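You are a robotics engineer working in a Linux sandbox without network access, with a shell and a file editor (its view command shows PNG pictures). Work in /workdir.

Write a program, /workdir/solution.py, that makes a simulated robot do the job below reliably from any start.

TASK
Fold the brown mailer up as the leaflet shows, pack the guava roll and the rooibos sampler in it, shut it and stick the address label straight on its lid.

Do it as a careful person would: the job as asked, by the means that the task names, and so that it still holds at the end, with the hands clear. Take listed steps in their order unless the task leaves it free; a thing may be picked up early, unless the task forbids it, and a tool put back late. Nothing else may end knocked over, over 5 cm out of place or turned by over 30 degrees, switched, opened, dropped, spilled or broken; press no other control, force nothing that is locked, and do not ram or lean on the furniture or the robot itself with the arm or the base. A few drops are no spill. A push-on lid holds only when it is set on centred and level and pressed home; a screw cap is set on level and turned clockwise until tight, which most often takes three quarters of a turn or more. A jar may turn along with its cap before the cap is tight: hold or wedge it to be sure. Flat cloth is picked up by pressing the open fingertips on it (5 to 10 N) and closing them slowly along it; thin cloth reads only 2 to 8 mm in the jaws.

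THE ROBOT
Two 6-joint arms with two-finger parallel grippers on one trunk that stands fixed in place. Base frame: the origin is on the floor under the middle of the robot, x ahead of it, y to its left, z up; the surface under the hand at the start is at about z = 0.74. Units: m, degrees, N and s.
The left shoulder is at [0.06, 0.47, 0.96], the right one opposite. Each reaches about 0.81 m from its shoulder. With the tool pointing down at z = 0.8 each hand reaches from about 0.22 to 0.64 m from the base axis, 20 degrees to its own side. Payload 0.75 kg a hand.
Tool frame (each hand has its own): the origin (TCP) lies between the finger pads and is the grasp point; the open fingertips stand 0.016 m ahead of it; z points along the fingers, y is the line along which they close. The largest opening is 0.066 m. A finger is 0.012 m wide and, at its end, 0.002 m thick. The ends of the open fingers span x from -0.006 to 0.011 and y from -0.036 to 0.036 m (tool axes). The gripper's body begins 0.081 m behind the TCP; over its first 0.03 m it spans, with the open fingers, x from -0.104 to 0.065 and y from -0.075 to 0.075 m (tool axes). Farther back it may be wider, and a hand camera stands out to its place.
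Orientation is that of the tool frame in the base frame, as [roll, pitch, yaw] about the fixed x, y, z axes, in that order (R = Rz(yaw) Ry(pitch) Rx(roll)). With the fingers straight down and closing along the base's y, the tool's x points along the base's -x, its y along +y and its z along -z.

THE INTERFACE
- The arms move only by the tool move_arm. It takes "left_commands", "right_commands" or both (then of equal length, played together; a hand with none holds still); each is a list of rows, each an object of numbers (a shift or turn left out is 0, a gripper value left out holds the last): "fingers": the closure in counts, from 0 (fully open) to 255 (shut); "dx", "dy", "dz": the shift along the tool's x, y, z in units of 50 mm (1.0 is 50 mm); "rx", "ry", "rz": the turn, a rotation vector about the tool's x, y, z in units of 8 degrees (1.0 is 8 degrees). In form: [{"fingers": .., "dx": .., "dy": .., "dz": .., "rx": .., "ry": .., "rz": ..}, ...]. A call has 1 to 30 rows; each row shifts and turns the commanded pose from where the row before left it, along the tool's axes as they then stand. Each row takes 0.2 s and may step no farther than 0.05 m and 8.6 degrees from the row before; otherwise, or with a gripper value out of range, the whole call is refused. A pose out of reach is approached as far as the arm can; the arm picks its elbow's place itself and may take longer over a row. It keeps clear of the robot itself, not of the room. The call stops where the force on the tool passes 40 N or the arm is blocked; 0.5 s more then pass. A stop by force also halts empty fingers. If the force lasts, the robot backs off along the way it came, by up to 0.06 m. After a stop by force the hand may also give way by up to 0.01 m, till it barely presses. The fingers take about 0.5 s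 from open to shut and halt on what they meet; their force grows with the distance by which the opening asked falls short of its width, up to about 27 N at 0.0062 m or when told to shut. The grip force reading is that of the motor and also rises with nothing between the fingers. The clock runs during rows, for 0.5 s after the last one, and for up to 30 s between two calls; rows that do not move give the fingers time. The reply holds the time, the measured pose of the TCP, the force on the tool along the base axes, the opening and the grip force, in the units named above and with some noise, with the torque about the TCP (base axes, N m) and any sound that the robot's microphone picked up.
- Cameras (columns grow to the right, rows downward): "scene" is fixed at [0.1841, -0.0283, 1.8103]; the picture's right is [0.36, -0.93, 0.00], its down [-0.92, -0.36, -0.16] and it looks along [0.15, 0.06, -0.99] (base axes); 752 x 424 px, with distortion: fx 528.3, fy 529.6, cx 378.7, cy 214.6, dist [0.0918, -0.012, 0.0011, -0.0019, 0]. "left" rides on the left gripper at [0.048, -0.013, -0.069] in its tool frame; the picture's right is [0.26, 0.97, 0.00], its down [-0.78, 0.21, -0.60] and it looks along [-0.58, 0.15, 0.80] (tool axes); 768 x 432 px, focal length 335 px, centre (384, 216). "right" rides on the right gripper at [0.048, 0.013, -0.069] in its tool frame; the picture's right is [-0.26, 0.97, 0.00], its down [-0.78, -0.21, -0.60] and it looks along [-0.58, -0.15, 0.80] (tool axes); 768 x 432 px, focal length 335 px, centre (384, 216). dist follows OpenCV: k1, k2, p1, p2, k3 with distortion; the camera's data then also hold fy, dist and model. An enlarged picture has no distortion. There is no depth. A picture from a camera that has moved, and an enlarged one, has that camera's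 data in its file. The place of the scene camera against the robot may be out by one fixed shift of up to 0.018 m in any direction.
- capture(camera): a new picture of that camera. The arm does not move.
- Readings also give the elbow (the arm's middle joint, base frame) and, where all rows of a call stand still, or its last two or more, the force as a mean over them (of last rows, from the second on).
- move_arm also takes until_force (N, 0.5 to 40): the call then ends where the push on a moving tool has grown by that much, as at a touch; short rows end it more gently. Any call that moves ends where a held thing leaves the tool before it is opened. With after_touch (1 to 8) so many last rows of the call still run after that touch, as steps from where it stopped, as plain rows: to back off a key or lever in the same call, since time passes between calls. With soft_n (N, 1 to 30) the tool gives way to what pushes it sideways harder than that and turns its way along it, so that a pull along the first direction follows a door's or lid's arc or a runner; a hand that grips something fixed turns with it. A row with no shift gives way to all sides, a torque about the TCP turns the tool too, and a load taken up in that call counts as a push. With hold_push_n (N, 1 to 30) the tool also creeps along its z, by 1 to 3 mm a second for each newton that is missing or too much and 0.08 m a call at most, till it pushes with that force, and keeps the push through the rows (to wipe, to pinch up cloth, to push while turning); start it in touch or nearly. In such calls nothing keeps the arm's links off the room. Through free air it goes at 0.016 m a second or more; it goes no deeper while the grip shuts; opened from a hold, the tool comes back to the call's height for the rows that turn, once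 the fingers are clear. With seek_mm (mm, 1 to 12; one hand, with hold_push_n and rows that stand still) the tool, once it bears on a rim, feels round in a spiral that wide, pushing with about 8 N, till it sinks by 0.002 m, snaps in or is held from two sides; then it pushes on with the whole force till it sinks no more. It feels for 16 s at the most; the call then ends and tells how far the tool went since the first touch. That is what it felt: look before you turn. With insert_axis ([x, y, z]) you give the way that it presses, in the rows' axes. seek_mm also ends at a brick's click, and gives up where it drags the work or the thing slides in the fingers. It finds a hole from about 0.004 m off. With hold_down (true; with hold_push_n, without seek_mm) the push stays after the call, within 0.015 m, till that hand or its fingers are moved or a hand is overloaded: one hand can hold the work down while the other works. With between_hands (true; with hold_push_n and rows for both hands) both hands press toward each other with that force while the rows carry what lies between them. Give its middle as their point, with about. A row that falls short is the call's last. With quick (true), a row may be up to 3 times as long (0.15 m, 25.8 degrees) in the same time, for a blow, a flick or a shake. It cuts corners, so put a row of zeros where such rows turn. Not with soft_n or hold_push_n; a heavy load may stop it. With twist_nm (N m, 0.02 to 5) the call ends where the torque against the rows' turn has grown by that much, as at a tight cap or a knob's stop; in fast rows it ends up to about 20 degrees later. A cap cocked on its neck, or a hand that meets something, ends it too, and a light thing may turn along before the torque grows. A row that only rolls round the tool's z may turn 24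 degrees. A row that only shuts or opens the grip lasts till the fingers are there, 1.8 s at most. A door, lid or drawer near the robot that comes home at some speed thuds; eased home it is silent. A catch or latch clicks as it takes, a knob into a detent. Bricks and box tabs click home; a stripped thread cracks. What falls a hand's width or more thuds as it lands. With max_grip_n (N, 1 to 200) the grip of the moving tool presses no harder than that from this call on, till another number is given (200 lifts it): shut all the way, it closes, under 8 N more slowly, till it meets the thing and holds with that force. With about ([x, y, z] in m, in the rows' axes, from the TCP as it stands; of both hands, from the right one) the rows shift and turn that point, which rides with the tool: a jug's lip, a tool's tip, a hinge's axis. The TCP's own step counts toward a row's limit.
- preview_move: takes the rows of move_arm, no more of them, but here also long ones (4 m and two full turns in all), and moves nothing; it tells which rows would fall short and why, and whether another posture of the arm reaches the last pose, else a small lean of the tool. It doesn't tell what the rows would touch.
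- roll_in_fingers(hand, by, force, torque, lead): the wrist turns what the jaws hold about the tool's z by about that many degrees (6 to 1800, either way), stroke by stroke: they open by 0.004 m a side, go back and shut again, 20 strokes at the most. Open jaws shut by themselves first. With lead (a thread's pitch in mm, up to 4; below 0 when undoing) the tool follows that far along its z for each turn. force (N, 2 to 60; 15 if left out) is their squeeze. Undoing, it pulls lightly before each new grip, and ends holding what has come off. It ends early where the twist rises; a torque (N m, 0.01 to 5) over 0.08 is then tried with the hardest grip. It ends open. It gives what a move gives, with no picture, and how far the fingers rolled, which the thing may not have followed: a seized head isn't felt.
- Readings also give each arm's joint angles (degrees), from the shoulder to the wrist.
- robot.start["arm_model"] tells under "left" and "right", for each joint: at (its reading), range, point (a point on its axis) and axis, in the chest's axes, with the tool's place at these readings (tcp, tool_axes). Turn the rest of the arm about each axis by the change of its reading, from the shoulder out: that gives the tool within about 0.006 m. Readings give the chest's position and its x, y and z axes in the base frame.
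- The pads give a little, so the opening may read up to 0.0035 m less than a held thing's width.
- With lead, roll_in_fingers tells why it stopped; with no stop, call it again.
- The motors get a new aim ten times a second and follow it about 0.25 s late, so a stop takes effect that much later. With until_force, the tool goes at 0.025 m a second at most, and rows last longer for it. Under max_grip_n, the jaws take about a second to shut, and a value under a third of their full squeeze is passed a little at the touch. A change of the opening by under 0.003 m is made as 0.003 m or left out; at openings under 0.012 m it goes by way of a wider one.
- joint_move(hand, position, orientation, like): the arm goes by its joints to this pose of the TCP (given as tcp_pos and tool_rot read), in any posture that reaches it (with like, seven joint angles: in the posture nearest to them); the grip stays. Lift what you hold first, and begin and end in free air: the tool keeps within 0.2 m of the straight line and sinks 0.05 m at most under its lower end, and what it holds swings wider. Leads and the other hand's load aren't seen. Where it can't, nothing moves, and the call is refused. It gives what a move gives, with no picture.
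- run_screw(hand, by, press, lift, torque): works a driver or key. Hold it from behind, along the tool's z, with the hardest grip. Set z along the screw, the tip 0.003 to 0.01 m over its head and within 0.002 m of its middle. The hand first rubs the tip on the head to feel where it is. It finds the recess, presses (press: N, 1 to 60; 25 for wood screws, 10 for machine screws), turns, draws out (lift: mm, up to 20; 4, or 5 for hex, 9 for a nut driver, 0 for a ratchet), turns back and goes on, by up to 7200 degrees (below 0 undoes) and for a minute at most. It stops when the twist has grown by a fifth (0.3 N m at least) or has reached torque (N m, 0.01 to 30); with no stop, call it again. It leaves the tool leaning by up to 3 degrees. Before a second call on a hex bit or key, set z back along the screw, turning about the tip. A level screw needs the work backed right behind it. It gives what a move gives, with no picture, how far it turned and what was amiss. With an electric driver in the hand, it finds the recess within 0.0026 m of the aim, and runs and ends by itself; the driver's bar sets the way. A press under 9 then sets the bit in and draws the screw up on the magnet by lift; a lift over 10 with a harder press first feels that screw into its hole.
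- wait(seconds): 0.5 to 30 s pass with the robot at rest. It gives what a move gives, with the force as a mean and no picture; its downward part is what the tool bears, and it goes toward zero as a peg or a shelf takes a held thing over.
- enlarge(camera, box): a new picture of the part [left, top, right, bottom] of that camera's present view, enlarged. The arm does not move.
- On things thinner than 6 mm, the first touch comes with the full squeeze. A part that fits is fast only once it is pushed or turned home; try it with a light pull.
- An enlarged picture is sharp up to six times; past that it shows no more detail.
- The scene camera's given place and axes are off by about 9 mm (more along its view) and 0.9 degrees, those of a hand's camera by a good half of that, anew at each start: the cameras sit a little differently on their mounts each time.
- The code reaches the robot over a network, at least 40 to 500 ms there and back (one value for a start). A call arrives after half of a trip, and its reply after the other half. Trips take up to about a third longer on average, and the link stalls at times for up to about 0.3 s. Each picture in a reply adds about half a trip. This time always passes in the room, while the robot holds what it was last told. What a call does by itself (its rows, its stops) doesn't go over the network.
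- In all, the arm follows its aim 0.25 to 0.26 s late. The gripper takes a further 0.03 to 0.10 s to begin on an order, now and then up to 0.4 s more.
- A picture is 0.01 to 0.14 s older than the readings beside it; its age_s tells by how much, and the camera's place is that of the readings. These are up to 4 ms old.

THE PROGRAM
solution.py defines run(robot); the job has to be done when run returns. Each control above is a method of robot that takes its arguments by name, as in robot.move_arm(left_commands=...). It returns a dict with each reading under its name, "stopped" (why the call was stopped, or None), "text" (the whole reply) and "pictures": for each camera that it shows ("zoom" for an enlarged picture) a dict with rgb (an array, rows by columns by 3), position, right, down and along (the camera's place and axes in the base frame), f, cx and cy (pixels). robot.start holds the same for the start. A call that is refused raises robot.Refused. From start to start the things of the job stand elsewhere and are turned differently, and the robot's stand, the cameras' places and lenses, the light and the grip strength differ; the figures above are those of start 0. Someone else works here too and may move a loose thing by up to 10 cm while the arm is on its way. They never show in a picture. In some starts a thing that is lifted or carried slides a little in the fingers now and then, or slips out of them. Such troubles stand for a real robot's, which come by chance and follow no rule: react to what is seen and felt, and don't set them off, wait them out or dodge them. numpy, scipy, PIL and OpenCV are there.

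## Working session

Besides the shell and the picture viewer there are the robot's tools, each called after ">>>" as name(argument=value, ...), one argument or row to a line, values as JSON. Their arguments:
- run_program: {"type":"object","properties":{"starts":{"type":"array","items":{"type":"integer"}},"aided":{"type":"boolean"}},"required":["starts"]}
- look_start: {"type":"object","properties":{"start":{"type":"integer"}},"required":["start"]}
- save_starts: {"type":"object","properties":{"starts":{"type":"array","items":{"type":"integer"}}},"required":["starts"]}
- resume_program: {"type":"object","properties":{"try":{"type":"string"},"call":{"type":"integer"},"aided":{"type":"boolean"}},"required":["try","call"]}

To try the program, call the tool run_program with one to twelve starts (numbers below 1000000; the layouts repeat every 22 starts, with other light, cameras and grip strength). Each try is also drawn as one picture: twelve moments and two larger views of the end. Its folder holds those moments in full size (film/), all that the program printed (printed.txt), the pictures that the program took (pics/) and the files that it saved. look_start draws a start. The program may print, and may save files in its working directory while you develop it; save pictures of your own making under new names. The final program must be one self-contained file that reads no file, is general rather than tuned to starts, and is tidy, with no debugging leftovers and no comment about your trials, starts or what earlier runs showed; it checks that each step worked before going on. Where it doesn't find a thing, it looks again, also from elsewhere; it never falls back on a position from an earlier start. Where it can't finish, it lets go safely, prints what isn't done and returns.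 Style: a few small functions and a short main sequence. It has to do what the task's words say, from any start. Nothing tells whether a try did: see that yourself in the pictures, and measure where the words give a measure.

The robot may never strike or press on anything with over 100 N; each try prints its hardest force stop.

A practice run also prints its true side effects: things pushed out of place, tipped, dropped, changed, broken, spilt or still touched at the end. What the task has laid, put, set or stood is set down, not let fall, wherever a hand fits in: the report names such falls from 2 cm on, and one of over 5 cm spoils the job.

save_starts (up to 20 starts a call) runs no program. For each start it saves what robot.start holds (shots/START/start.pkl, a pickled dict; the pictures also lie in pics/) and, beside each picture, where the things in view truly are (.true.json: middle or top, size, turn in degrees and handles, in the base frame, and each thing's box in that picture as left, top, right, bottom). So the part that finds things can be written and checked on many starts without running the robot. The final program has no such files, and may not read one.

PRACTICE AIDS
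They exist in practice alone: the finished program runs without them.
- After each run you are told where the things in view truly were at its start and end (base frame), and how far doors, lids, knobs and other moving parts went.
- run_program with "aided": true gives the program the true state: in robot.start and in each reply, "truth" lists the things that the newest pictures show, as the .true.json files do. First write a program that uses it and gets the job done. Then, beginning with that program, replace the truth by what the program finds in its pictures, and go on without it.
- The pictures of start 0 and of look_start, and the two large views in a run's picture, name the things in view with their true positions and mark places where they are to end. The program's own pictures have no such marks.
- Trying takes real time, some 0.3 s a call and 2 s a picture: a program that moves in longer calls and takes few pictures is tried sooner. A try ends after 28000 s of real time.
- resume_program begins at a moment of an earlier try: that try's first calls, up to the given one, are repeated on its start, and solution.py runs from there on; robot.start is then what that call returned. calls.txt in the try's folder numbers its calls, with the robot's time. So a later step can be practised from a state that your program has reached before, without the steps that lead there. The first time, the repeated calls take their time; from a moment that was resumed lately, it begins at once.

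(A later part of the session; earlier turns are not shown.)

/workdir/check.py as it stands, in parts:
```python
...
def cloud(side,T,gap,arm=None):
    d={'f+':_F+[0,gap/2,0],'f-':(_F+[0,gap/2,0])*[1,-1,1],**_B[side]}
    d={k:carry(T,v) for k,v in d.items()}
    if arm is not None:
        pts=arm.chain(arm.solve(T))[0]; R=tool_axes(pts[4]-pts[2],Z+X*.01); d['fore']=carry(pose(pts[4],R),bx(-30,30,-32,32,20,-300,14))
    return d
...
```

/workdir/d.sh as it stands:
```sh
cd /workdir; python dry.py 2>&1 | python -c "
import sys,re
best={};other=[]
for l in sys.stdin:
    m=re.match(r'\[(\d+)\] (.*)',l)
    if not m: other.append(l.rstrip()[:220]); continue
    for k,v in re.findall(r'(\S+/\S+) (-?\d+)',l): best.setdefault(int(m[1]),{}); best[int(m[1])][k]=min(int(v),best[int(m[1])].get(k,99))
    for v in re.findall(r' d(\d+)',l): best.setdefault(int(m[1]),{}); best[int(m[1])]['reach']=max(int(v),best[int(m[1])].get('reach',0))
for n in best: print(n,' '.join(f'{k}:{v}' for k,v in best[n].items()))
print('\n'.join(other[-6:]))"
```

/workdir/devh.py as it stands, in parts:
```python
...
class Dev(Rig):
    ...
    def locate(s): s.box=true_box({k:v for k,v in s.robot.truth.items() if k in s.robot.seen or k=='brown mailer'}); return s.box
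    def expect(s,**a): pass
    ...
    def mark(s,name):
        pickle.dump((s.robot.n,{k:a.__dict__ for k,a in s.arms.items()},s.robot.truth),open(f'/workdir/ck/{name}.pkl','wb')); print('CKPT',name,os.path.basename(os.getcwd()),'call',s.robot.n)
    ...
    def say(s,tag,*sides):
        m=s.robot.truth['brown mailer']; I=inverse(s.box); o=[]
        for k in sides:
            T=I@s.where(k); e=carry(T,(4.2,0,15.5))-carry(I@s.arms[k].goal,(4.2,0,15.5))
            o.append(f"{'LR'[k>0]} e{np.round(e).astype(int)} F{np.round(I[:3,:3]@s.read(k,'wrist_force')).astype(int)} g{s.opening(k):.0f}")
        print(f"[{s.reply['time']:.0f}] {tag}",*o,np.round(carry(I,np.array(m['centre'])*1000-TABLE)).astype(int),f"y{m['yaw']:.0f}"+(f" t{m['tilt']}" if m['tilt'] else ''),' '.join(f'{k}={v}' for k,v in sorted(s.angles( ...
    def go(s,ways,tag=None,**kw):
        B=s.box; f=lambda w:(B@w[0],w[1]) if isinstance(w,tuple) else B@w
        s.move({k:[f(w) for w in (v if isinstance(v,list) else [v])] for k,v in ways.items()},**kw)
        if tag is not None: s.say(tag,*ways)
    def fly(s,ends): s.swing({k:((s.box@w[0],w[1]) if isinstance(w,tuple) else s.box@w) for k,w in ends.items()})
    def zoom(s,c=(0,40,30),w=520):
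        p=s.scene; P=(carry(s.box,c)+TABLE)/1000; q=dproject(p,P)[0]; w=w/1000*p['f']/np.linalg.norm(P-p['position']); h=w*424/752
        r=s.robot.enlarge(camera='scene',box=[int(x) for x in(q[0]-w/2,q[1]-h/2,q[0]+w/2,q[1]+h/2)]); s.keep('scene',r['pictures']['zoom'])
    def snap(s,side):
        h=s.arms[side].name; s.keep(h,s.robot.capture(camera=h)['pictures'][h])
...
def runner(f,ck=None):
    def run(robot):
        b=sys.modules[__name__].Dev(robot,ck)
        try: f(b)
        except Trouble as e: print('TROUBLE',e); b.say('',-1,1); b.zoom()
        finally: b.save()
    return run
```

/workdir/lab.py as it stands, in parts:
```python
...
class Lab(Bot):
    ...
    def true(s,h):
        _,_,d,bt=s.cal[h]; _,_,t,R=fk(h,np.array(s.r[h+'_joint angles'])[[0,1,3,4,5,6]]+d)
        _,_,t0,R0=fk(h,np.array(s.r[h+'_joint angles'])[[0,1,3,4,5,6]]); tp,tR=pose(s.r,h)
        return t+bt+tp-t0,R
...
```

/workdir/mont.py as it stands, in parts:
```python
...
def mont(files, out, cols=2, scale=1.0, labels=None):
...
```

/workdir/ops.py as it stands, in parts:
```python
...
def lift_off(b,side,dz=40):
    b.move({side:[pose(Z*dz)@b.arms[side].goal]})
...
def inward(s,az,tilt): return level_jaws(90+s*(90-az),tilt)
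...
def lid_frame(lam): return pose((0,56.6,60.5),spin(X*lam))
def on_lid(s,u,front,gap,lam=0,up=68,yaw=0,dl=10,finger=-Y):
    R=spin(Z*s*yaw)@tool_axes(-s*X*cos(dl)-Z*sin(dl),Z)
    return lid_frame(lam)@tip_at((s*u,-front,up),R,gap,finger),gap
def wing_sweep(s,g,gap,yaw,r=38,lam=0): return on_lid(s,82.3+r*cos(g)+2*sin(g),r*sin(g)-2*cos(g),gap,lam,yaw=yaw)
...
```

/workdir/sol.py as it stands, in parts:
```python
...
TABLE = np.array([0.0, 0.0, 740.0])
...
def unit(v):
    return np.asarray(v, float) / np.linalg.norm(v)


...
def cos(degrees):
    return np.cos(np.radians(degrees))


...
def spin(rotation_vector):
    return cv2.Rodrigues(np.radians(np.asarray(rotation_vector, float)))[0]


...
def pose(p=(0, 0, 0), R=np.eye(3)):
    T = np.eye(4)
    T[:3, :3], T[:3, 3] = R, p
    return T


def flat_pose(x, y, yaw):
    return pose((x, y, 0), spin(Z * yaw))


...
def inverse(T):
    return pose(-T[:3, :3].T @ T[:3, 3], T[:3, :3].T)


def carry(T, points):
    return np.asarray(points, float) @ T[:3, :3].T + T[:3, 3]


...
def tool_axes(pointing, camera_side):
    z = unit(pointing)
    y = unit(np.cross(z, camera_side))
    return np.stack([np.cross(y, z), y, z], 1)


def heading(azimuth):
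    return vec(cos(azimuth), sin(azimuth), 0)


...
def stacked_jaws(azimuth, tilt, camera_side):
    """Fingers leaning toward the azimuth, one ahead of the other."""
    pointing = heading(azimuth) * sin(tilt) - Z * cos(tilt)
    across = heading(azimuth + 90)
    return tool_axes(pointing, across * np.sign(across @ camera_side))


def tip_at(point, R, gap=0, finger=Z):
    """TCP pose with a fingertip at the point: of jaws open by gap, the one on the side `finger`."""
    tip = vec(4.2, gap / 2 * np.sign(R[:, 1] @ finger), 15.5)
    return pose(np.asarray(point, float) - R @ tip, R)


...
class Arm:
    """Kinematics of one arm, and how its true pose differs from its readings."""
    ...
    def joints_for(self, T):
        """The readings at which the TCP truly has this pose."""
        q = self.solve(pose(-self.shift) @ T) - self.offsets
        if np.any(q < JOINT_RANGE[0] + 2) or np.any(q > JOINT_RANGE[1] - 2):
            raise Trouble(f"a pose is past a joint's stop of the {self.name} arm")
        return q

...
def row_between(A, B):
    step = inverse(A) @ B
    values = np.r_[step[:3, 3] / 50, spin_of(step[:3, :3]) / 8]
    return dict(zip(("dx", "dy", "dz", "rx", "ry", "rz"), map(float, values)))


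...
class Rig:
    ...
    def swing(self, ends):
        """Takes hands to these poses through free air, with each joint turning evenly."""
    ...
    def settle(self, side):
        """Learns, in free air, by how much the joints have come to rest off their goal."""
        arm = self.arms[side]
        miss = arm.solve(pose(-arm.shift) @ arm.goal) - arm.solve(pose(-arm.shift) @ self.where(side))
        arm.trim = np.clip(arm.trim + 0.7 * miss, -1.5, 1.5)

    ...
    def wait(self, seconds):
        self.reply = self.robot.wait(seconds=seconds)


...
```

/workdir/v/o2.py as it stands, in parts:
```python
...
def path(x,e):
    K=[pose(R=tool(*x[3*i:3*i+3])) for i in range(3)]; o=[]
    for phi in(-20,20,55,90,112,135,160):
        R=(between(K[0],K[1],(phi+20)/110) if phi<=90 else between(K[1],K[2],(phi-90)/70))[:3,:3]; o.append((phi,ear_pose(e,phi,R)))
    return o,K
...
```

View /workdir/v/last.png

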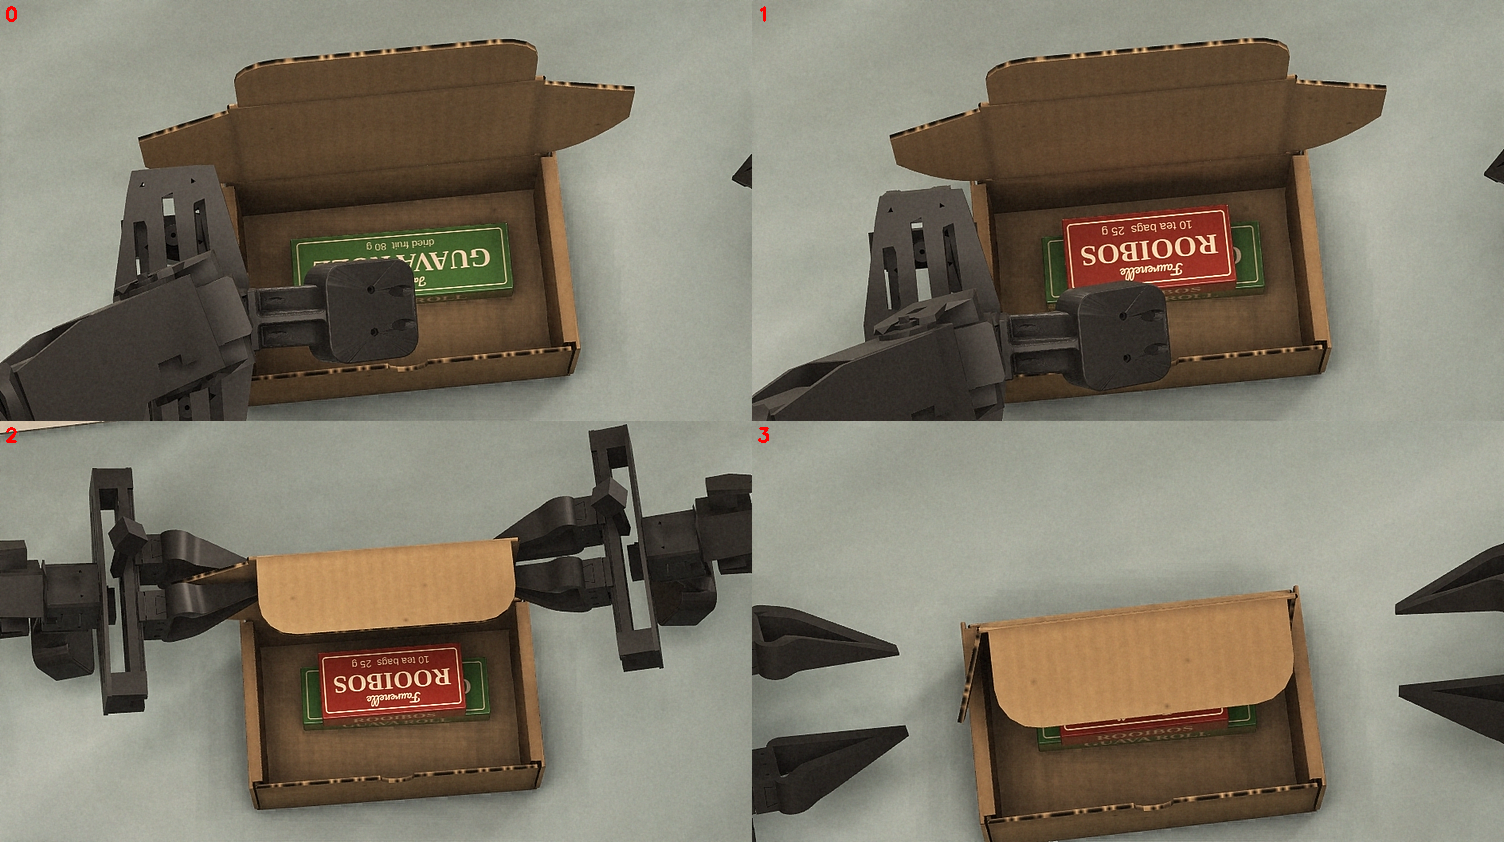

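```bash
cd /workdir && cp solution.py v/s_pack.py
cat >> ops.py <<'E'
def tuck_pose(lam,at_a,gap,a=50,s=1,lean=35,u=15):
    R=spin(X*(lam+at_a-90))@inward(s,0,lean)
    return tip_at(carry(lid_frame(lam),(s*u,1.5,109.5-a)),R,gap,Y),gap
E
cat > solution.py <<'E'
import sys; sys.path.insert(0,'/workdir')
from ops import *
CK='wings'
def main(b):
    b.expect(wallb=90,wallf=90,flap=84,wingR=172,wingL=150,**{k+s:90 for k in('outer','top','inner') for s in 'LR'},**{'ear'+s+e:90 for s in 'LR' for e in 'fb'})
    b.box=b.arms[1].goal@inverse(wing_sweep(1,176,0,0)[0])
    b.go({-1:[wing_sweep(-1,150,23,0),wing_sweep(-1,176,0,0)]},stride=8,tag='wing'); b.expect(wingL=172)
    b.go({s:[wing_sweep(s,176,0,0,lam=l) for l in(15,30,45,58)] for s in(-1,1)},swing=4,tag='lid'); b.wait(12); b.expect(lid=45)
    b.go({s:wing_sweep(s,176,0,0,lam=34) for s in(-1,1)},swing=4,tag='lid'); b.expect(lid=34)
    b.go({s:[wing_sweep(s,g,k,0,lam=34) for g,k in((150,26),(120,41),(90,50),(70,50))]+[on_lid(s,135,38,50,34)] for s in(-1,1)},stride=10,rest=2,tag='let go'); b.mark('ajar')
    b.expect(wingL=100,wingR=100); b.locate()
    b.fly({1:(pose((100,10,30))@tuck_pose(22,35,66)[0],66)})
    b.go({1:[pose((0,15,25))@tuck_pose(22,35,66)[0],tuck_pose(22,35,66)]},rest=1); b.settle(1)
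    for a in((32,30,66),(45,29,62),(52,36,47),(60,36,47),(66,36,47),(72,36,47),(76,14,66),(84,6,66),(91,0,66)):
        b.expect(lid=a[0]); b.go({1:tuck_pose(*a)},stride=5,swing=4,tag=f'{a}')
        if a[0] in(60,76): b.snap(-1)
    b.mark('down')
    b.go({1:tuck_pose(91,0,66)},push=-Z*15,rest=2,tag='push'); b.snap(-1); lift_off(b,1,50); b.wait(3); b.say('off'); b.snap(-1)
run=runner(main,CK)
E
sh d.sh | cut -c1-200
```

```text
7 L.f+/wingL:-9 L.f-/lid:-9 L.f-/wingL:-9 L.f+/lid:3
8 L.f-/lid:4 L.f-/wingL:4 R.f+/lid:4 R.f+/wingR:4 L.f+/outerL:8 L.f+/topL:8 L.f+/innerL:11 R.f-/outerR:8 R.f-/topR:8 R.f-/innerR:11 R.wrist/feeder:15 R.fore/feeder:13
9 L.f+/lid:-9 L.f+/wingL:-9 L.f-/lid:-9 L.f-/wingL:-9 R.f+/lid:-9 R.f+/wingR:-9 R.f-/lid:-9 R.f-/wingR:-9
10 L.f-/lid:6 L.f-/wingL:6 L.d405/guava:4 R.f+/lid:6 R.f+/wingR:6
13 R.f+/flap:5 R.f-/lid:10
15 R.f+/flap:-9 R.f-/lid:-9 R.f+/lid:-1 R.f+/wallf:6
18 R.f+/wallf:11 R.f-/lid:-9
```

>>> resume_program(
  try="049_start21",
  call=244,
  aided=true,
)

```text
start 21: the program ran to its end; ended at 582 s after 23 calls; force stops 0; side effects: none; picture: runs/050_start21/film.png
truly, at the start (base frame, m): brown mailer middle [0.325, -0.013, 0.741], turned -91.0 degrees; guava roll middle [0.374, 0.287, 0.748], turned 177.0 degrees; brown mailer inside top [0.329, -0.013, 0.743], turned -91.0 degrees; rooibos sampler middle [0.407, 0.42, 0.749], turned 110.0 degrees; address label middle [0.282, -0.319, 0.815], turned -119.0 degrees; brown mailer right outer wall middle [0.322, -0.136, 0.741], turned to -0.0 degrees (shut 90.0, open 0.0); brown mailer back wall middle [0.411, -0.015, 0.741], turned to -0.0 degrees (shut 90.0, open 0.0); brown mailer right back ear middle [0.407, -0.13, 0.741], turned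 to 0.0 degrees (shut 90.0, open 0.0); brown mailer right wall top middle [0.322, -0.169, 0.741], turned to 0.0 degrees (shut 90.0, open 0.0); brown mailer front wall middle [0.239, -0.011, 0.741], turned to 0.0 degrees (shut 90.0, open 0.0); brown mailer right front ear middle [0.238, -0.126, 0.741], turned to -0.0 degrees (shut 90.0, open 0.0); brown mailer right inner wall middle [0.321, -0.201, 0.741], turned to 0.0 degrees (shut 90.0, open 0.0); brown mailer right lid wing middle [0.494, -0.12, 0.741], turned to 0.0 degrees (shut 90.0, open 0.0); brown mailer lid middle [0.496, -0.017, 0.741], turned to -0.0 degrees (shut 90.0, open 0.0); brown mailer left outer wall middle [0.328, 0.11, 0.741], turned to -0.0 degrees (shut 90.0, open 0.0); brown mailer left back ear middle [0.412, 0.1, 0.741], turned to 0.0 degrees (shut 90.0, open 0.0)
truly, at the end (base frame, m): address label middle [0.282, -0.319, 0.815], turned -119.0 degrees; brown mailer lid middle [0.366, 0.022, 0.798], turned to 91.1 degrees (shut 90.0, open 0.0); brown mailer left wall top middle [0.366, 0.112, 0.801], turned to 81.7 degrees (shut 90.0, open 0.0); brown mailer front wall middle [0.309, 0.022, 0.771], turned to 89.1 degrees (shut 90.0, open 0.0); brown mailer tuck flap middle [0.312, 0.022, 0.77], turned to 88.4 degrees (shut 90.0, open 0.0); brown mailer right wall top middle [0.366, -0.068, 0.801], turned to 80.8 degrees (shut 90.0, open 0.0); brown mailer left outer wall middle [0.366, 0.115, 0.771], turned to 89.6 degrees (shut 90.0, open 0.0); brown mailer left inner wall middle [0.366, 0.108, 0.772], turned to 97.5 degrees (shut 90.0, open 0.0); brown mailer left lid wing middle [0.366, 0.099, 0.777], turned to 103.2 degrees (shut 90.0, open 0.0); brown mailer left front ear middle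 [0.334, 0.112, 0.77], turned to 89.5 degrees (shut 90.0, open 0.0); brown mailer right inner wall middle [0.366, -0.065, 0.773], turned to 98.4 degrees (shut 90.0, open 0.0); brown mailer right outer wall middle [0.366, -0.072, 0.771], turned to 89.6 degrees (shut 90.0, open 0.0); brown mailer back wall middle [0.422, 0.022, 0.771], turned to 91.3 degrees (shut 90.0, open 0.0); dryer leaflet middle [0.691, 0.254, 0.873], turned 93.0 degrees; label feeder middle [0.319, -0.34, 0.777], turned -119.0 degrees; white plug middle [0.263, 0.526, 0.746], turned -177.0 degrees
truly, parts that move: brown mailer right outer wall turns from 90 (shut) to 0 (open) degrees: -0 at the start, -0 to 89.6 on the way, 89.6 at the end; brown mailer back wall turns from 90 (shut) to 0 (open) degrees: -0 at the start, -0 to 91.3 on the way, 91.3 at the end; brown mailer right back ear turns from 90 (shut) to 0 (open) degrees: 0 at the start, 0 to 89.5 on the way, 89.5 at the end; brown mailer right wall top turns from 90 (shut) to 0 (open) degrees: 0 at the start, 0 to 80.8 on the way, 80.8 at the end; brown mailer front wall turns from 90 (shut) to 0 (open) degrees: 0 at the start, 0 to 90.9 on the way, 89.1 at the end; brown mailer right front ear turns from 90 (shut) to 0 (open) degrees: -0 at the start, -0 to -0 on the way, -0 at the end; brown mailer right inner wall turns from 90 (shut) to 0 (open) degrees: 0 at the start, 0 to 98.6 on the way, 98.4 at the end; brown mailer right lid wing turns from 90 (shut) to 0 (open) degrees: 0 at the start, 0 to 172 on the way, 103.3 at the end
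[534] wing L e[-8  3 -3] F[-17 -11   8] g6 [-4 -1  2] y-89 LLidG=172 LWT=82 LbE=90 LiW=98 LoW=90 RLidG=172 RWT=81 RbE=90 RiW=98 Tuck=84 bW=90 lid@=89
[538] lid L e[-5  6  1] F[-7  4  8] g6 R e[6 2 2] F[8 1 8] g6 [0 3 1] y-89 Lid=56 RoW=90 lid@=148
[553] lid L e[-5  4 -2] F[-8 -3 -2] g6 R e[6 2 1] F[ 9 -2 -1] g6 [-1  2  1] y-89 Lid=34 lid@=125
[556] let go L e[ 0 -1  1] F[  4   7 -10] g50 R e[ 1 -7  1] F[ -5   8 -10] g50 [0 2 1] y-89 LLidG=104 Lid=30 RLidG=104 lid@=121
CKPT ajar 050_start21 call 249
[565] (32, 30, 66) R e[ 3  1 -2] F[-11  15  -2] g66 [0 0 1] y-89 Lid=34 lid@=125
[566] (45, 29, 62) R e[ 3  0 -1] F[-9 13 -2] g63 [0 0 1] y-89 Lid=47 Tuck=87 fW=90 lid@=137
[568] (52, 36, 47) R e[ 0 -3  1] F[-10   8  -1] g48 [-2  2  1] y-89 Lid=54 Tuck=112 lid@=145
[569] (60, 36, 47) R e[ 0 -3  1] F[-9  7 -2] g48 [-2  2  1] y-89 Lid=61 lid@=153
[570] (66, 36, 47) R e[ 1 -3  3] F[-10   7  -2] g48 [-2  2  1] y-89 Lid=66 lid@=157
[571] (72, 36, 47) R e[ 2 -3  2] F[-7  7 -2] g48 [-2  3  1] y-89 Lid=72 lid@=163
[573] (76, 14, 66) R e[1 3 2] F[ 8 -6  4] g66 [-2  1  1] y-89 Lid=74 Tuck=101 lid@=166
[574] (84, 6, 66) R e[3 0 1] F[-3  3  6] g66 [ 0 -2  1] y-89 Lid=84 Tuck=95 lid@=175
[575] (91, 0, 66) R e[2 0 1] F[0 2 9] g65 [-1 -2  1] y-89 Lid=91 Tuck=88 lid@=-178
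CKPT down 050_start21 call 262
[576] push R e[3 1 0] F[ 7 -4 21] g65 [-1 -2  1] y-89 
[581] off [ 1 -3  1] y-90
```

View /workdir/v/last.png

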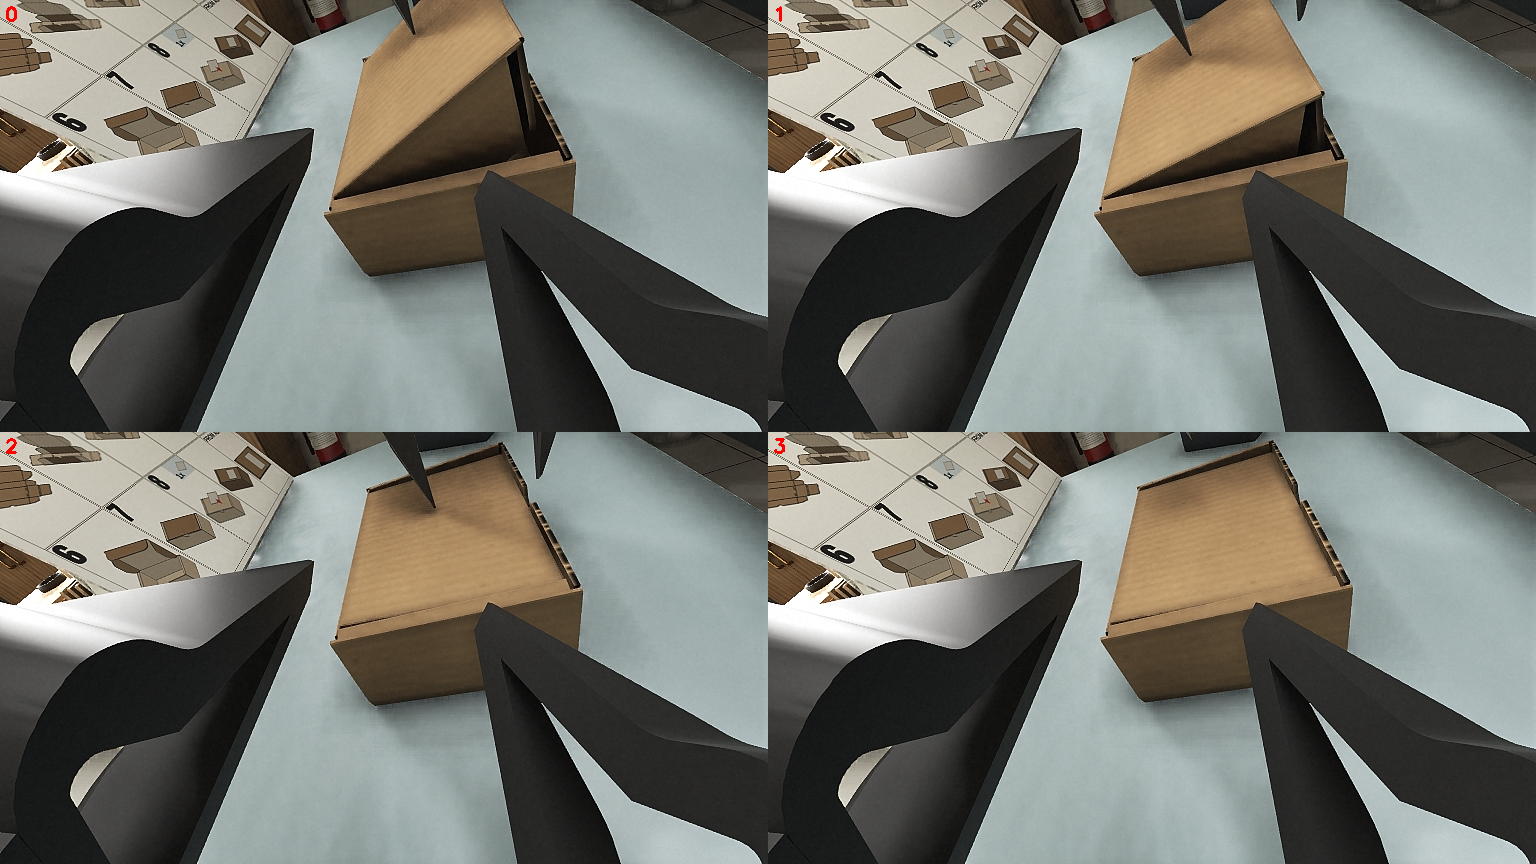

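```bash
cd /workdir && cp solution.py v/s_close.py
cat > solution.py <<'E'
import sys; sys.path.insert(0,'/workdir')
from ops import *
CK='down'
def look(b,side,target,R,dist):
    m=b.arms[side].mount; d=R@m[:3,:3]@unit(vec(0,-.35,1))
    return pose(np.array(target)-d*dist-R@m[:3,3],R)
def main(b):
    b.go({1:tuck_pose(91,0,66)},push=-Z*15,rest=2); lift_off(b,1,80)
    b.fly({-1:tip_at((-230,-30,170),inward(-1,20,40))}); b.mark('shut')
    for k in('address label','label feeder'): print(b.robot.truth.get(k))
    t=b.robot.truth['address label']; c=np.array(t['centre'])*1000-TABLE; b.box=flat_pose(*c[:2],t['yaw'])
    b.zoom((0,20,60),260)
    for R,d in((tool_axes(-Z,-Y),150),(tool_axes(vec(.5,.5,-.8),Z),150),(tool_axes(vec(-.5,.5,-.8),Z),150)):
        b.fly({1:look(b,1,(0,0,75),R,d)}); b.snap(1)
run=runner(main,CK)
E
sh d.sh | cut -c1-200
```

```text
14 R.d405/plate:26
{'name': 'address label', 'centre': [0.282, -0.319, 0.815], 'size': [0.06, 0.082, 0.0], 'yaw': -119.0, 'tilt': 0, 'foot_top_z': [0.814, 0.816]}
{'name': 'label feeder', 'centre': [0.319, -0.34, 0.777], 'size': [0.12, 0.118, 0.075], 'yaw': -119.0, 'tilt': 0, 'foot_top_z': [0.74, 0.815]}
```

>>> resume_program(
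  try="050_start21",
  call=262,
  aided=true,
)

```text
start 21: the program ran to its end; ended at 598 s after 10 calls; force stops 0; side effects: none; picture: runs/051_start21/film.png
truly, at the start (base frame, m): brown mailer middle [0.325, -0.013, 0.741], turned -91.0 degrees; guava roll middle [0.374, 0.287, 0.748], turned 177.0 degrees; brown mailer inside top [0.329, -0.013, 0.743], turned -91.0 degrees; rooibos sampler middle [0.407, 0.42, 0.749], turned 110.0 degrees; address label middle [0.282, -0.319, 0.815], turned -119.0 degrees; brown mailer right outer wall middle [0.322, -0.136, 0.741], turned to -0.0 degrees (shut 90.0, open 0.0); brown mailer back wall middle [0.411, -0.015, 0.741], turned to -0.0 degrees (shut 90.0, open 0.0); brown mailer right back ear middle [0.407, -0.13, 0.741], turned to 0.0 degrees (shut 90.0, open 0.0); brown mailer right wall top middle [0.322, -0.169, 0.741], turned to 0.0 degrees (shut 90.0, open 0.0); brown mailer front wall middle [0.239, -0.011, 0.741], turned to 0.0 degrees (shut 90.0, open 0.0); brown mailer right front ear middle [0.238, -0.126, 0.741], turned to -0.0 degrees (shut 90.0, open 0.0); brown mailer right inner wall middle [0.321, -0.201, 0.741], turned to 0.0 degrees (shut 90.0, open 0.0); brown mailer right lid wing middle [0.494, -0.12, 0.741], turned to 0.0 degrees (shut 90.0, open 0.0); brown mailer lid middle [0.496, -0.017, 0.741], turned to -0.0 degrees (shut 90.0, open 0.0); brown mailer left outer wall middle [0.328, 0.11, 0.741], turned to -0.0 degrees (shut 90.0, open 0.0); brown mailer left back ear middle [0.412, 0.1, 0.741], turned to 0.0 degrees (shut 90.0, open 0.0)
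truly, at the end (base frame, m): brown mailer middle [0.365, 0.022, 0.741], turned -90.0 degrees; guava roll middle [0.376, 0.018, 0.751], turned 89.0 degrees; rooibos sampler middle [0.378, 0.02, 0.769], turned 90.0 degrees; address label middle [0.282, -0.319, 0.815], turned -119.0 degrees; label feeder middle [0.319, -0.34, 0.777], turned -119.0 degrees; brown mailer left wall top middle [0.365, 0.112, 0.801], turned to 81.7 degrees (shut 90.0, open 0.0); brown mailer left outer wall middle [0.365, 0.115, 0.771], turned to 89.6 degrees (shut 90.0, open 0.0); brown mailer left inner wall middle [0.365, 0.108, 0.772], turned to 97.5 degrees (shut 90.0, open 0.0); brown mailer left lid wing middle [0.365, 0.099, 0.777], turned to 103.2 degrees (shut 90.0, open 0.0); brown mailer left back ear middle [0.396, 0.112, 0.769], turned to 89.5 degrees (shut 90.0, open 0.0); brown mailer lid middle [0.365, 0.022, 0.798], turned to 91.1 degrees (shut 90.0, open 0.0); brown mailer front wall middle [0.308, 0.022, 0.771], turned to 89.1 degrees (shut 90.0, open 0.0); brown mailer tuck flap middle [0.311, 0.022, 0.77], turned to 88.5 degrees (shut 90.0, open 0.0); brown mailer right wall top middle [0.364, -0.068, 0.801], turned to 80.8 degrees (shut 90.0, open 0.0); brown mailer back wall middle [0.421, 0.021, 0.771], turned to 91.3 degrees (shut 90.0, open 0.0); brown mailer right outer wall middle [0.364, -0.072, 0.771], turned to 89.6 degrees (shut 90.0, open 0.0)
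truly, parts that move: brown mailer right outer wall turns from 90 (shut) to 0 (open) degrees: -0 at the start, -0 to 89.6 on the way, 89.6 at the end; brown mailer back wall turns from 90 (shut) to 0 (open) degrees: -0 at the start, -0 to 91.3 on the way, 91.3 at the end; brown mailer right back ear turns from 90 (shut) to 0 (open) degrees: 0 at the start, 0 to 89.5 on the way, 89.5 at the end; brown mailer right wall top turns from 90 (shut) to 0 (open) degrees: 0 at the start, 0 to 80.8 on the way, 80.8 at the end; brown mailer front wall turns from 90 (shut) to 0 (open) degrees: 0 at the start, 0 to 89.5 on the way, 89.1 at the end; brown mailer right front ear turns from 90 (shut) to 0 (open) degrees: -0 at the start, -0 to -0 on the way, -0 at the end; brown mailer right inner wall turns from 90 (shut) to 0 (open) degrees: 0 at the start, 0 to 98.5 on the way, 98.4 at the end; brown mailer right lid wing turns from 90 (shut) to 0 (open) degrees: 0 at the start, 0 to 172 on the way, 103.3 at the end
CKPT shut 051_start21 call 265
{'name': 'address label', 'centre': [0.282, -0.319, 0.815], 'size': [0.06, 0.082, 0.0], 'yaw': -119.0, 'tilt': 0, 'foot_top_z': [0.814, 0.816]}
{'name': 'label feeder', 'centre': [0.319, -0.34, 0.777], 'size': [0.12, 0.118, 0.075], 'yaw': -119.0, 'tilt': 0, 'foot_top_z': [0.74, 0.815]}
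```

View /workdir/v/last.png

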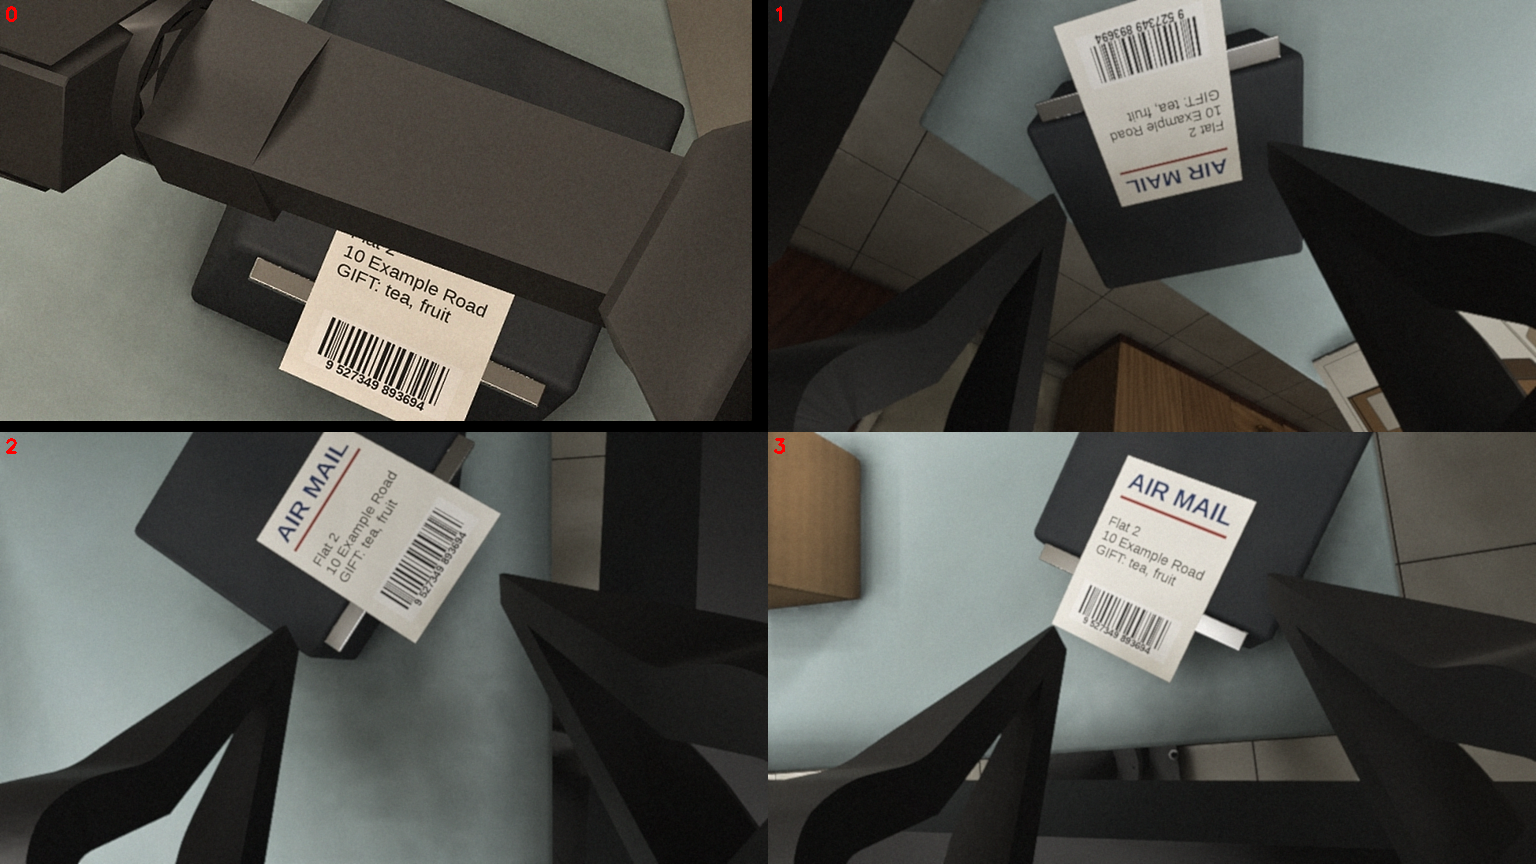

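```bash
cd /workdir && cat > v/lay.py <<'E'
import sys; sys.path.insert(0,'/workdir')
import json,glob
from sol import *
def layout(s):
    tr={}
    for f in glob.glob(f'/workdir/shots/{s}/pics/*.true.json'):
        for t in json.load(open(f))['things']: tr[t['name']]=t
    return tr
E
cat > v/l1.py <<'E'
from lay import *
import check
A=Arm(1)
for s in range(22):
    tr=layout(s); t=tr['address label']; c=np.array(t['centre'])*1000-TABLE; L=flat_pose(*c[:2],t['yaw']); o=[]
    for az in(0,30,60,90,120,150,180):
        ok=None
        for pitch in range(15,76,5):
            for cs in(1,-1):
                R=stacked_jaws(az,90-pitch,heading(az+90)*cs); T=L@tip_at((-20*cos(az),-28,75),R)
                try: q=A.joints_for(T)
                except Trouble: continue
                P=np.vstack(list(check.cloud(1,T,20).values()))
                d=min(np.hypot(np.maximum(P[:,0]-190,0),np.maximum(P[:,2]-93,0)).min()-10,P[:,2].min(),np.linalg.norm(P[:,:2]-A.shoulder[:2],axis=1).min()-85)
                if d>12 and q[4]>12: ok=pitch
            if ok: break
        o.append(ok)
    print(s,c[:2].round(),t['yaw'],o,t['size'],[ (k,np.round(np.array(v['centre'])*1000-TABLE).astype(int).tolist()) for k,v in tr.items() if not k.startswith(('brown','address','label')) and np.linalg.norm(np.array(v['centre'])[:2]*1000-c[:2])<260])
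E
cd v && python l1.py
```

```text
0 [ 528. -259.] -108.0 [60, 30, 15, 15, 15, 15, 15] [0.06, 0.082, 0.0] []
1 [ 241. -460.] -96.0 [None, None, None, None, None, None, None] [0.06, 0.082, 0.0] []
2 [ 305. -417.] -74.0 [45, 65, 65, 70, 65, 25, 15] [0.06, 0.082, 0.0] []
3 [ 339. -384.] -103.0 [15, 15, 50, 60, 70, 50, 15] [0.06, 0.082, 0.0] []
4 [ 467. -257.] -99.0 [35, 15, 15, 20, 15, 15, 15] [0.06, 0.082, 0.0] []
5 [ 296. -539.] -101.0 [15, 50, 65, 70, 65, 65, 35] [0.06, 0.082, 0.0] []
6 [ 262. -351.] -118.0 [15, 50, 75, None, None, None, None] [0.06, 0.082, 0.0] []
7 [ 300. -358.] -107.0 [15, 35, 65, 65, 65, 65, 35] [0.06, 0.082, 0.0] []
8 [ 316. -405.] -103.0 [15, 35, 60, 65, 70, 60, 20] [0.06, 0.082, 0.0] []
9 [ 274. -390.] -89.0 [35, 70, 75, 75, None, 65, 35] [0.06, 0.082, 0.0] []
10 [ 394. -295.] -101.0 [15, 15, 20, 25, 25, 20, 15] [0.06, 0.082, 0.0] []
11 [ 325. -380.] -110.0 [15, 15, 50, 65, 70, 60, 20] [0.06, 0.082, 0.0] []
12 [ 295. -448.] -99.0 [15, 50, 65, 70, 75, 65, 35] [0.06, 0.082, 0.0] []
13 [ 249. -408.] -100.0 [50, None, None, None, None, None, None] [0.06, 0.082, 0.0] []
14 [ 418. -438.] -86.0 [15, 15, 20, 50, 20, 15, 15] [0.06, 0.082, 0.0] []
15 [ 334. -467.] -70.0 [30, 60, 70, 60, 45, 15, 15] [0.06, 0.082, 0.0] []
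16 [ 507. -332.] -92.0 [15, 15, 15, 15, 15, 15, 15] [0.06, 0.082, 0.0] []
17 [ 299. -433.] -87.0 [35, 65, 65, 70, 70, 60, 15] [0.06, 0.082, 0.0] []
18 [ 358. -407.] -74.0 [15, 30, 55, 70, 25, 15, 15] [0.06, 0.082, 0.0] []
19 [ 407. -339.] -78.0 [15, 20, 25, 25, 20, 15, 15] [0.06, 0.082, 0.0] []
20 [ 356. -339.] -92.0 [15, 20, 50, 55, 50, 20, 15] [0.06, 0.082, 0.0] []
21 [ 282. -319.] -119.0 [15, 35, 65, 65, 70, 75, 65] [0.06, 0.082, 0.0] []
```

```bash
cd /workdir && cat mont.py; python - <<'E'
import pickle,numpy as np
from mont import mont
ims=[]
for s in (1,13,6,5):
    r=pickle.load(open(f'shots/{s}/start.pkl','rb')); ims.append(np.ascontiguousarray(r['pictures']['scene']['rgb'][...,::-1]))
mont(ims,'v/last.png',2,1,[1,13,6,5])
E
```

```text
import cv2, numpy as np, sys
def mont(files, out, cols=2, scale=1.0, labels=None):
    ims=[cv2.imread(f) if isinstance(f,str) else f for f in files]
    h=max(i.shape[0] for i in ims); w=max(i.shape[1] for i in ims)
    rows=(len(ims)+cols-1)//cols
    M=np.zeros((rows*h,cols*w,3),np.uint8)
    for k,i in enumerate(ims):
        i=i.copy()
        if labels is not None:
            cv2.putText(i,str(labels[k]),(5,20),0,0.6,(0,0,255),2)
        M[(k//cols)*h:(k//cols)*h+i.shape[0],(k%cols)*w:(k%cols)*w+i.shape[1]]=i
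    if scale!=1: M=cv2.resize(M,None,fx=scale,fy=scale,interpolation=cv2.INTER_AREA if scale<1 else cv2.INTER_CUBIC)
    cv2.imwrite(out,M)
if __name__=="__main__":
    mont(sys.argv[4:],sys.argv[1],int(sys.argv[2]),float(sys.argv[3]),[f.split('/')[-1] for f in sys.argv[4:]])
```

View /workdir/v/last.png

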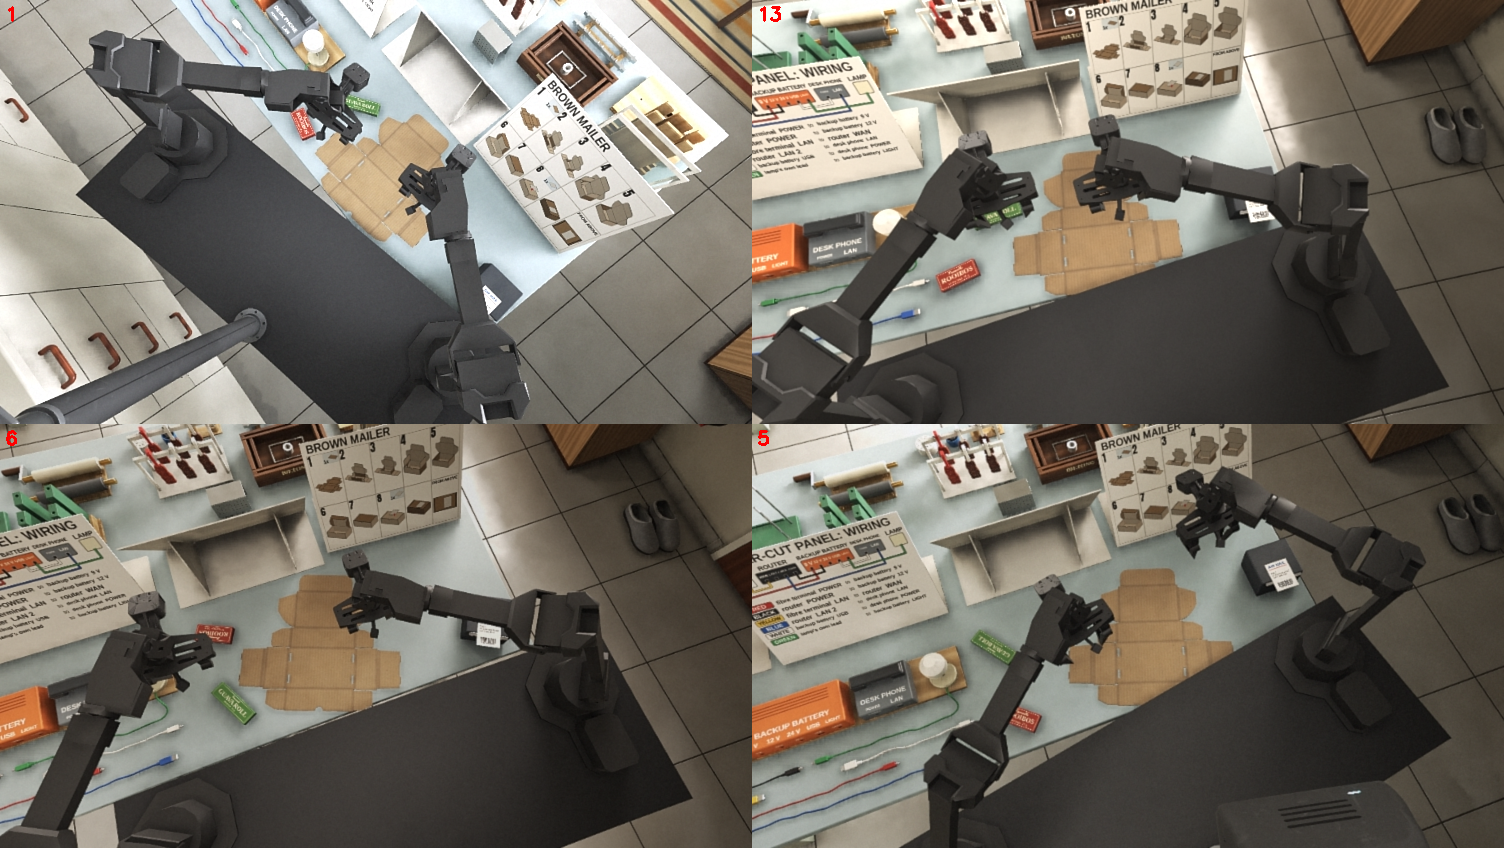

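View /workdir/runs/051_start21/film.png

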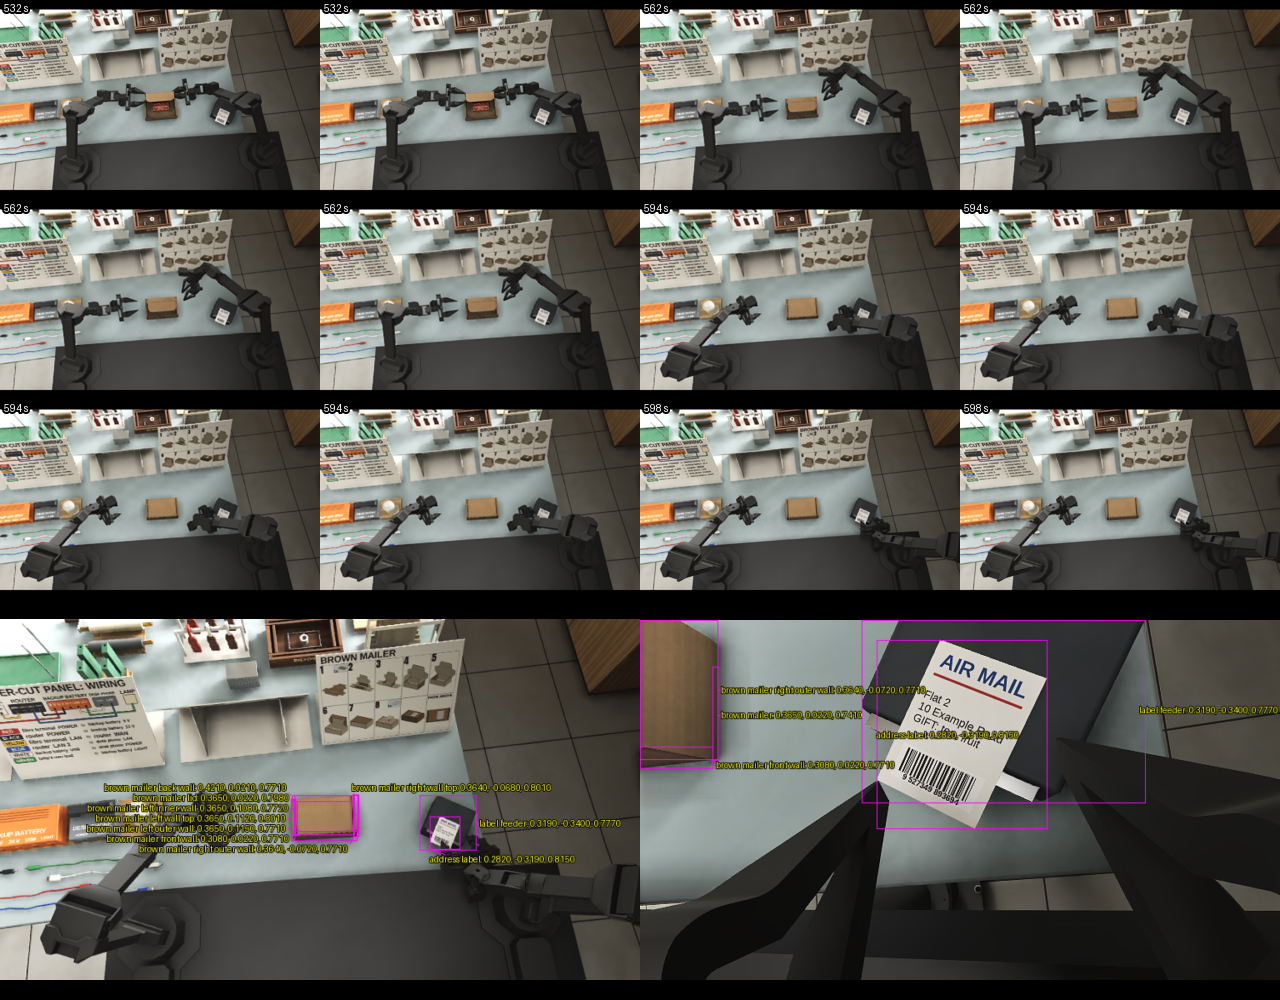

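```bash
cd /workdir && cat >> ops.py <<'E'
def label_grip(pitch,lean,cam=1):
    return spin(-X*pitch)@spin(Z*lean)@tool_axes(Y,X*cam)
E
cat > solution.py <<'E'
import sys; sys.path.insert(0,'/workdir')
from ops import *
CK='shut'
def main(b):
    L=flat_pose(241,-460,-96); a=b.arms[1]; seen=set()
    for cam in(1,-1):
        b.swing({1:(L@tip_at((0,60,170),label_grip(90,0,cam)),OPEN)}); cur=a.command
        for pitch in(90,80,70,60,50,40):
            o=[]
            for lean in(-60,-45,-30,-15,0,15,30,45,60):
                T=L@tip_at((0,-32,72),label_grip(pitch,lean,cam),20,-Y); M=pose((50,0,50))@T
                t=b.robot.preview_move(right_commands=[row_between(cur,M),row_between(M,T)])['text']
                import re; k=re.sub(r'[-\d.]+','#',t)
                if k not in seen: seen.add(k); print(len(seen),t[:330]); globals().setdefault('K',{})[k]=len(seen)
                o.append(K[k])
            print(cam,pitch,o)
run=runner(main,CK)
E
```

```text
(no output)
```

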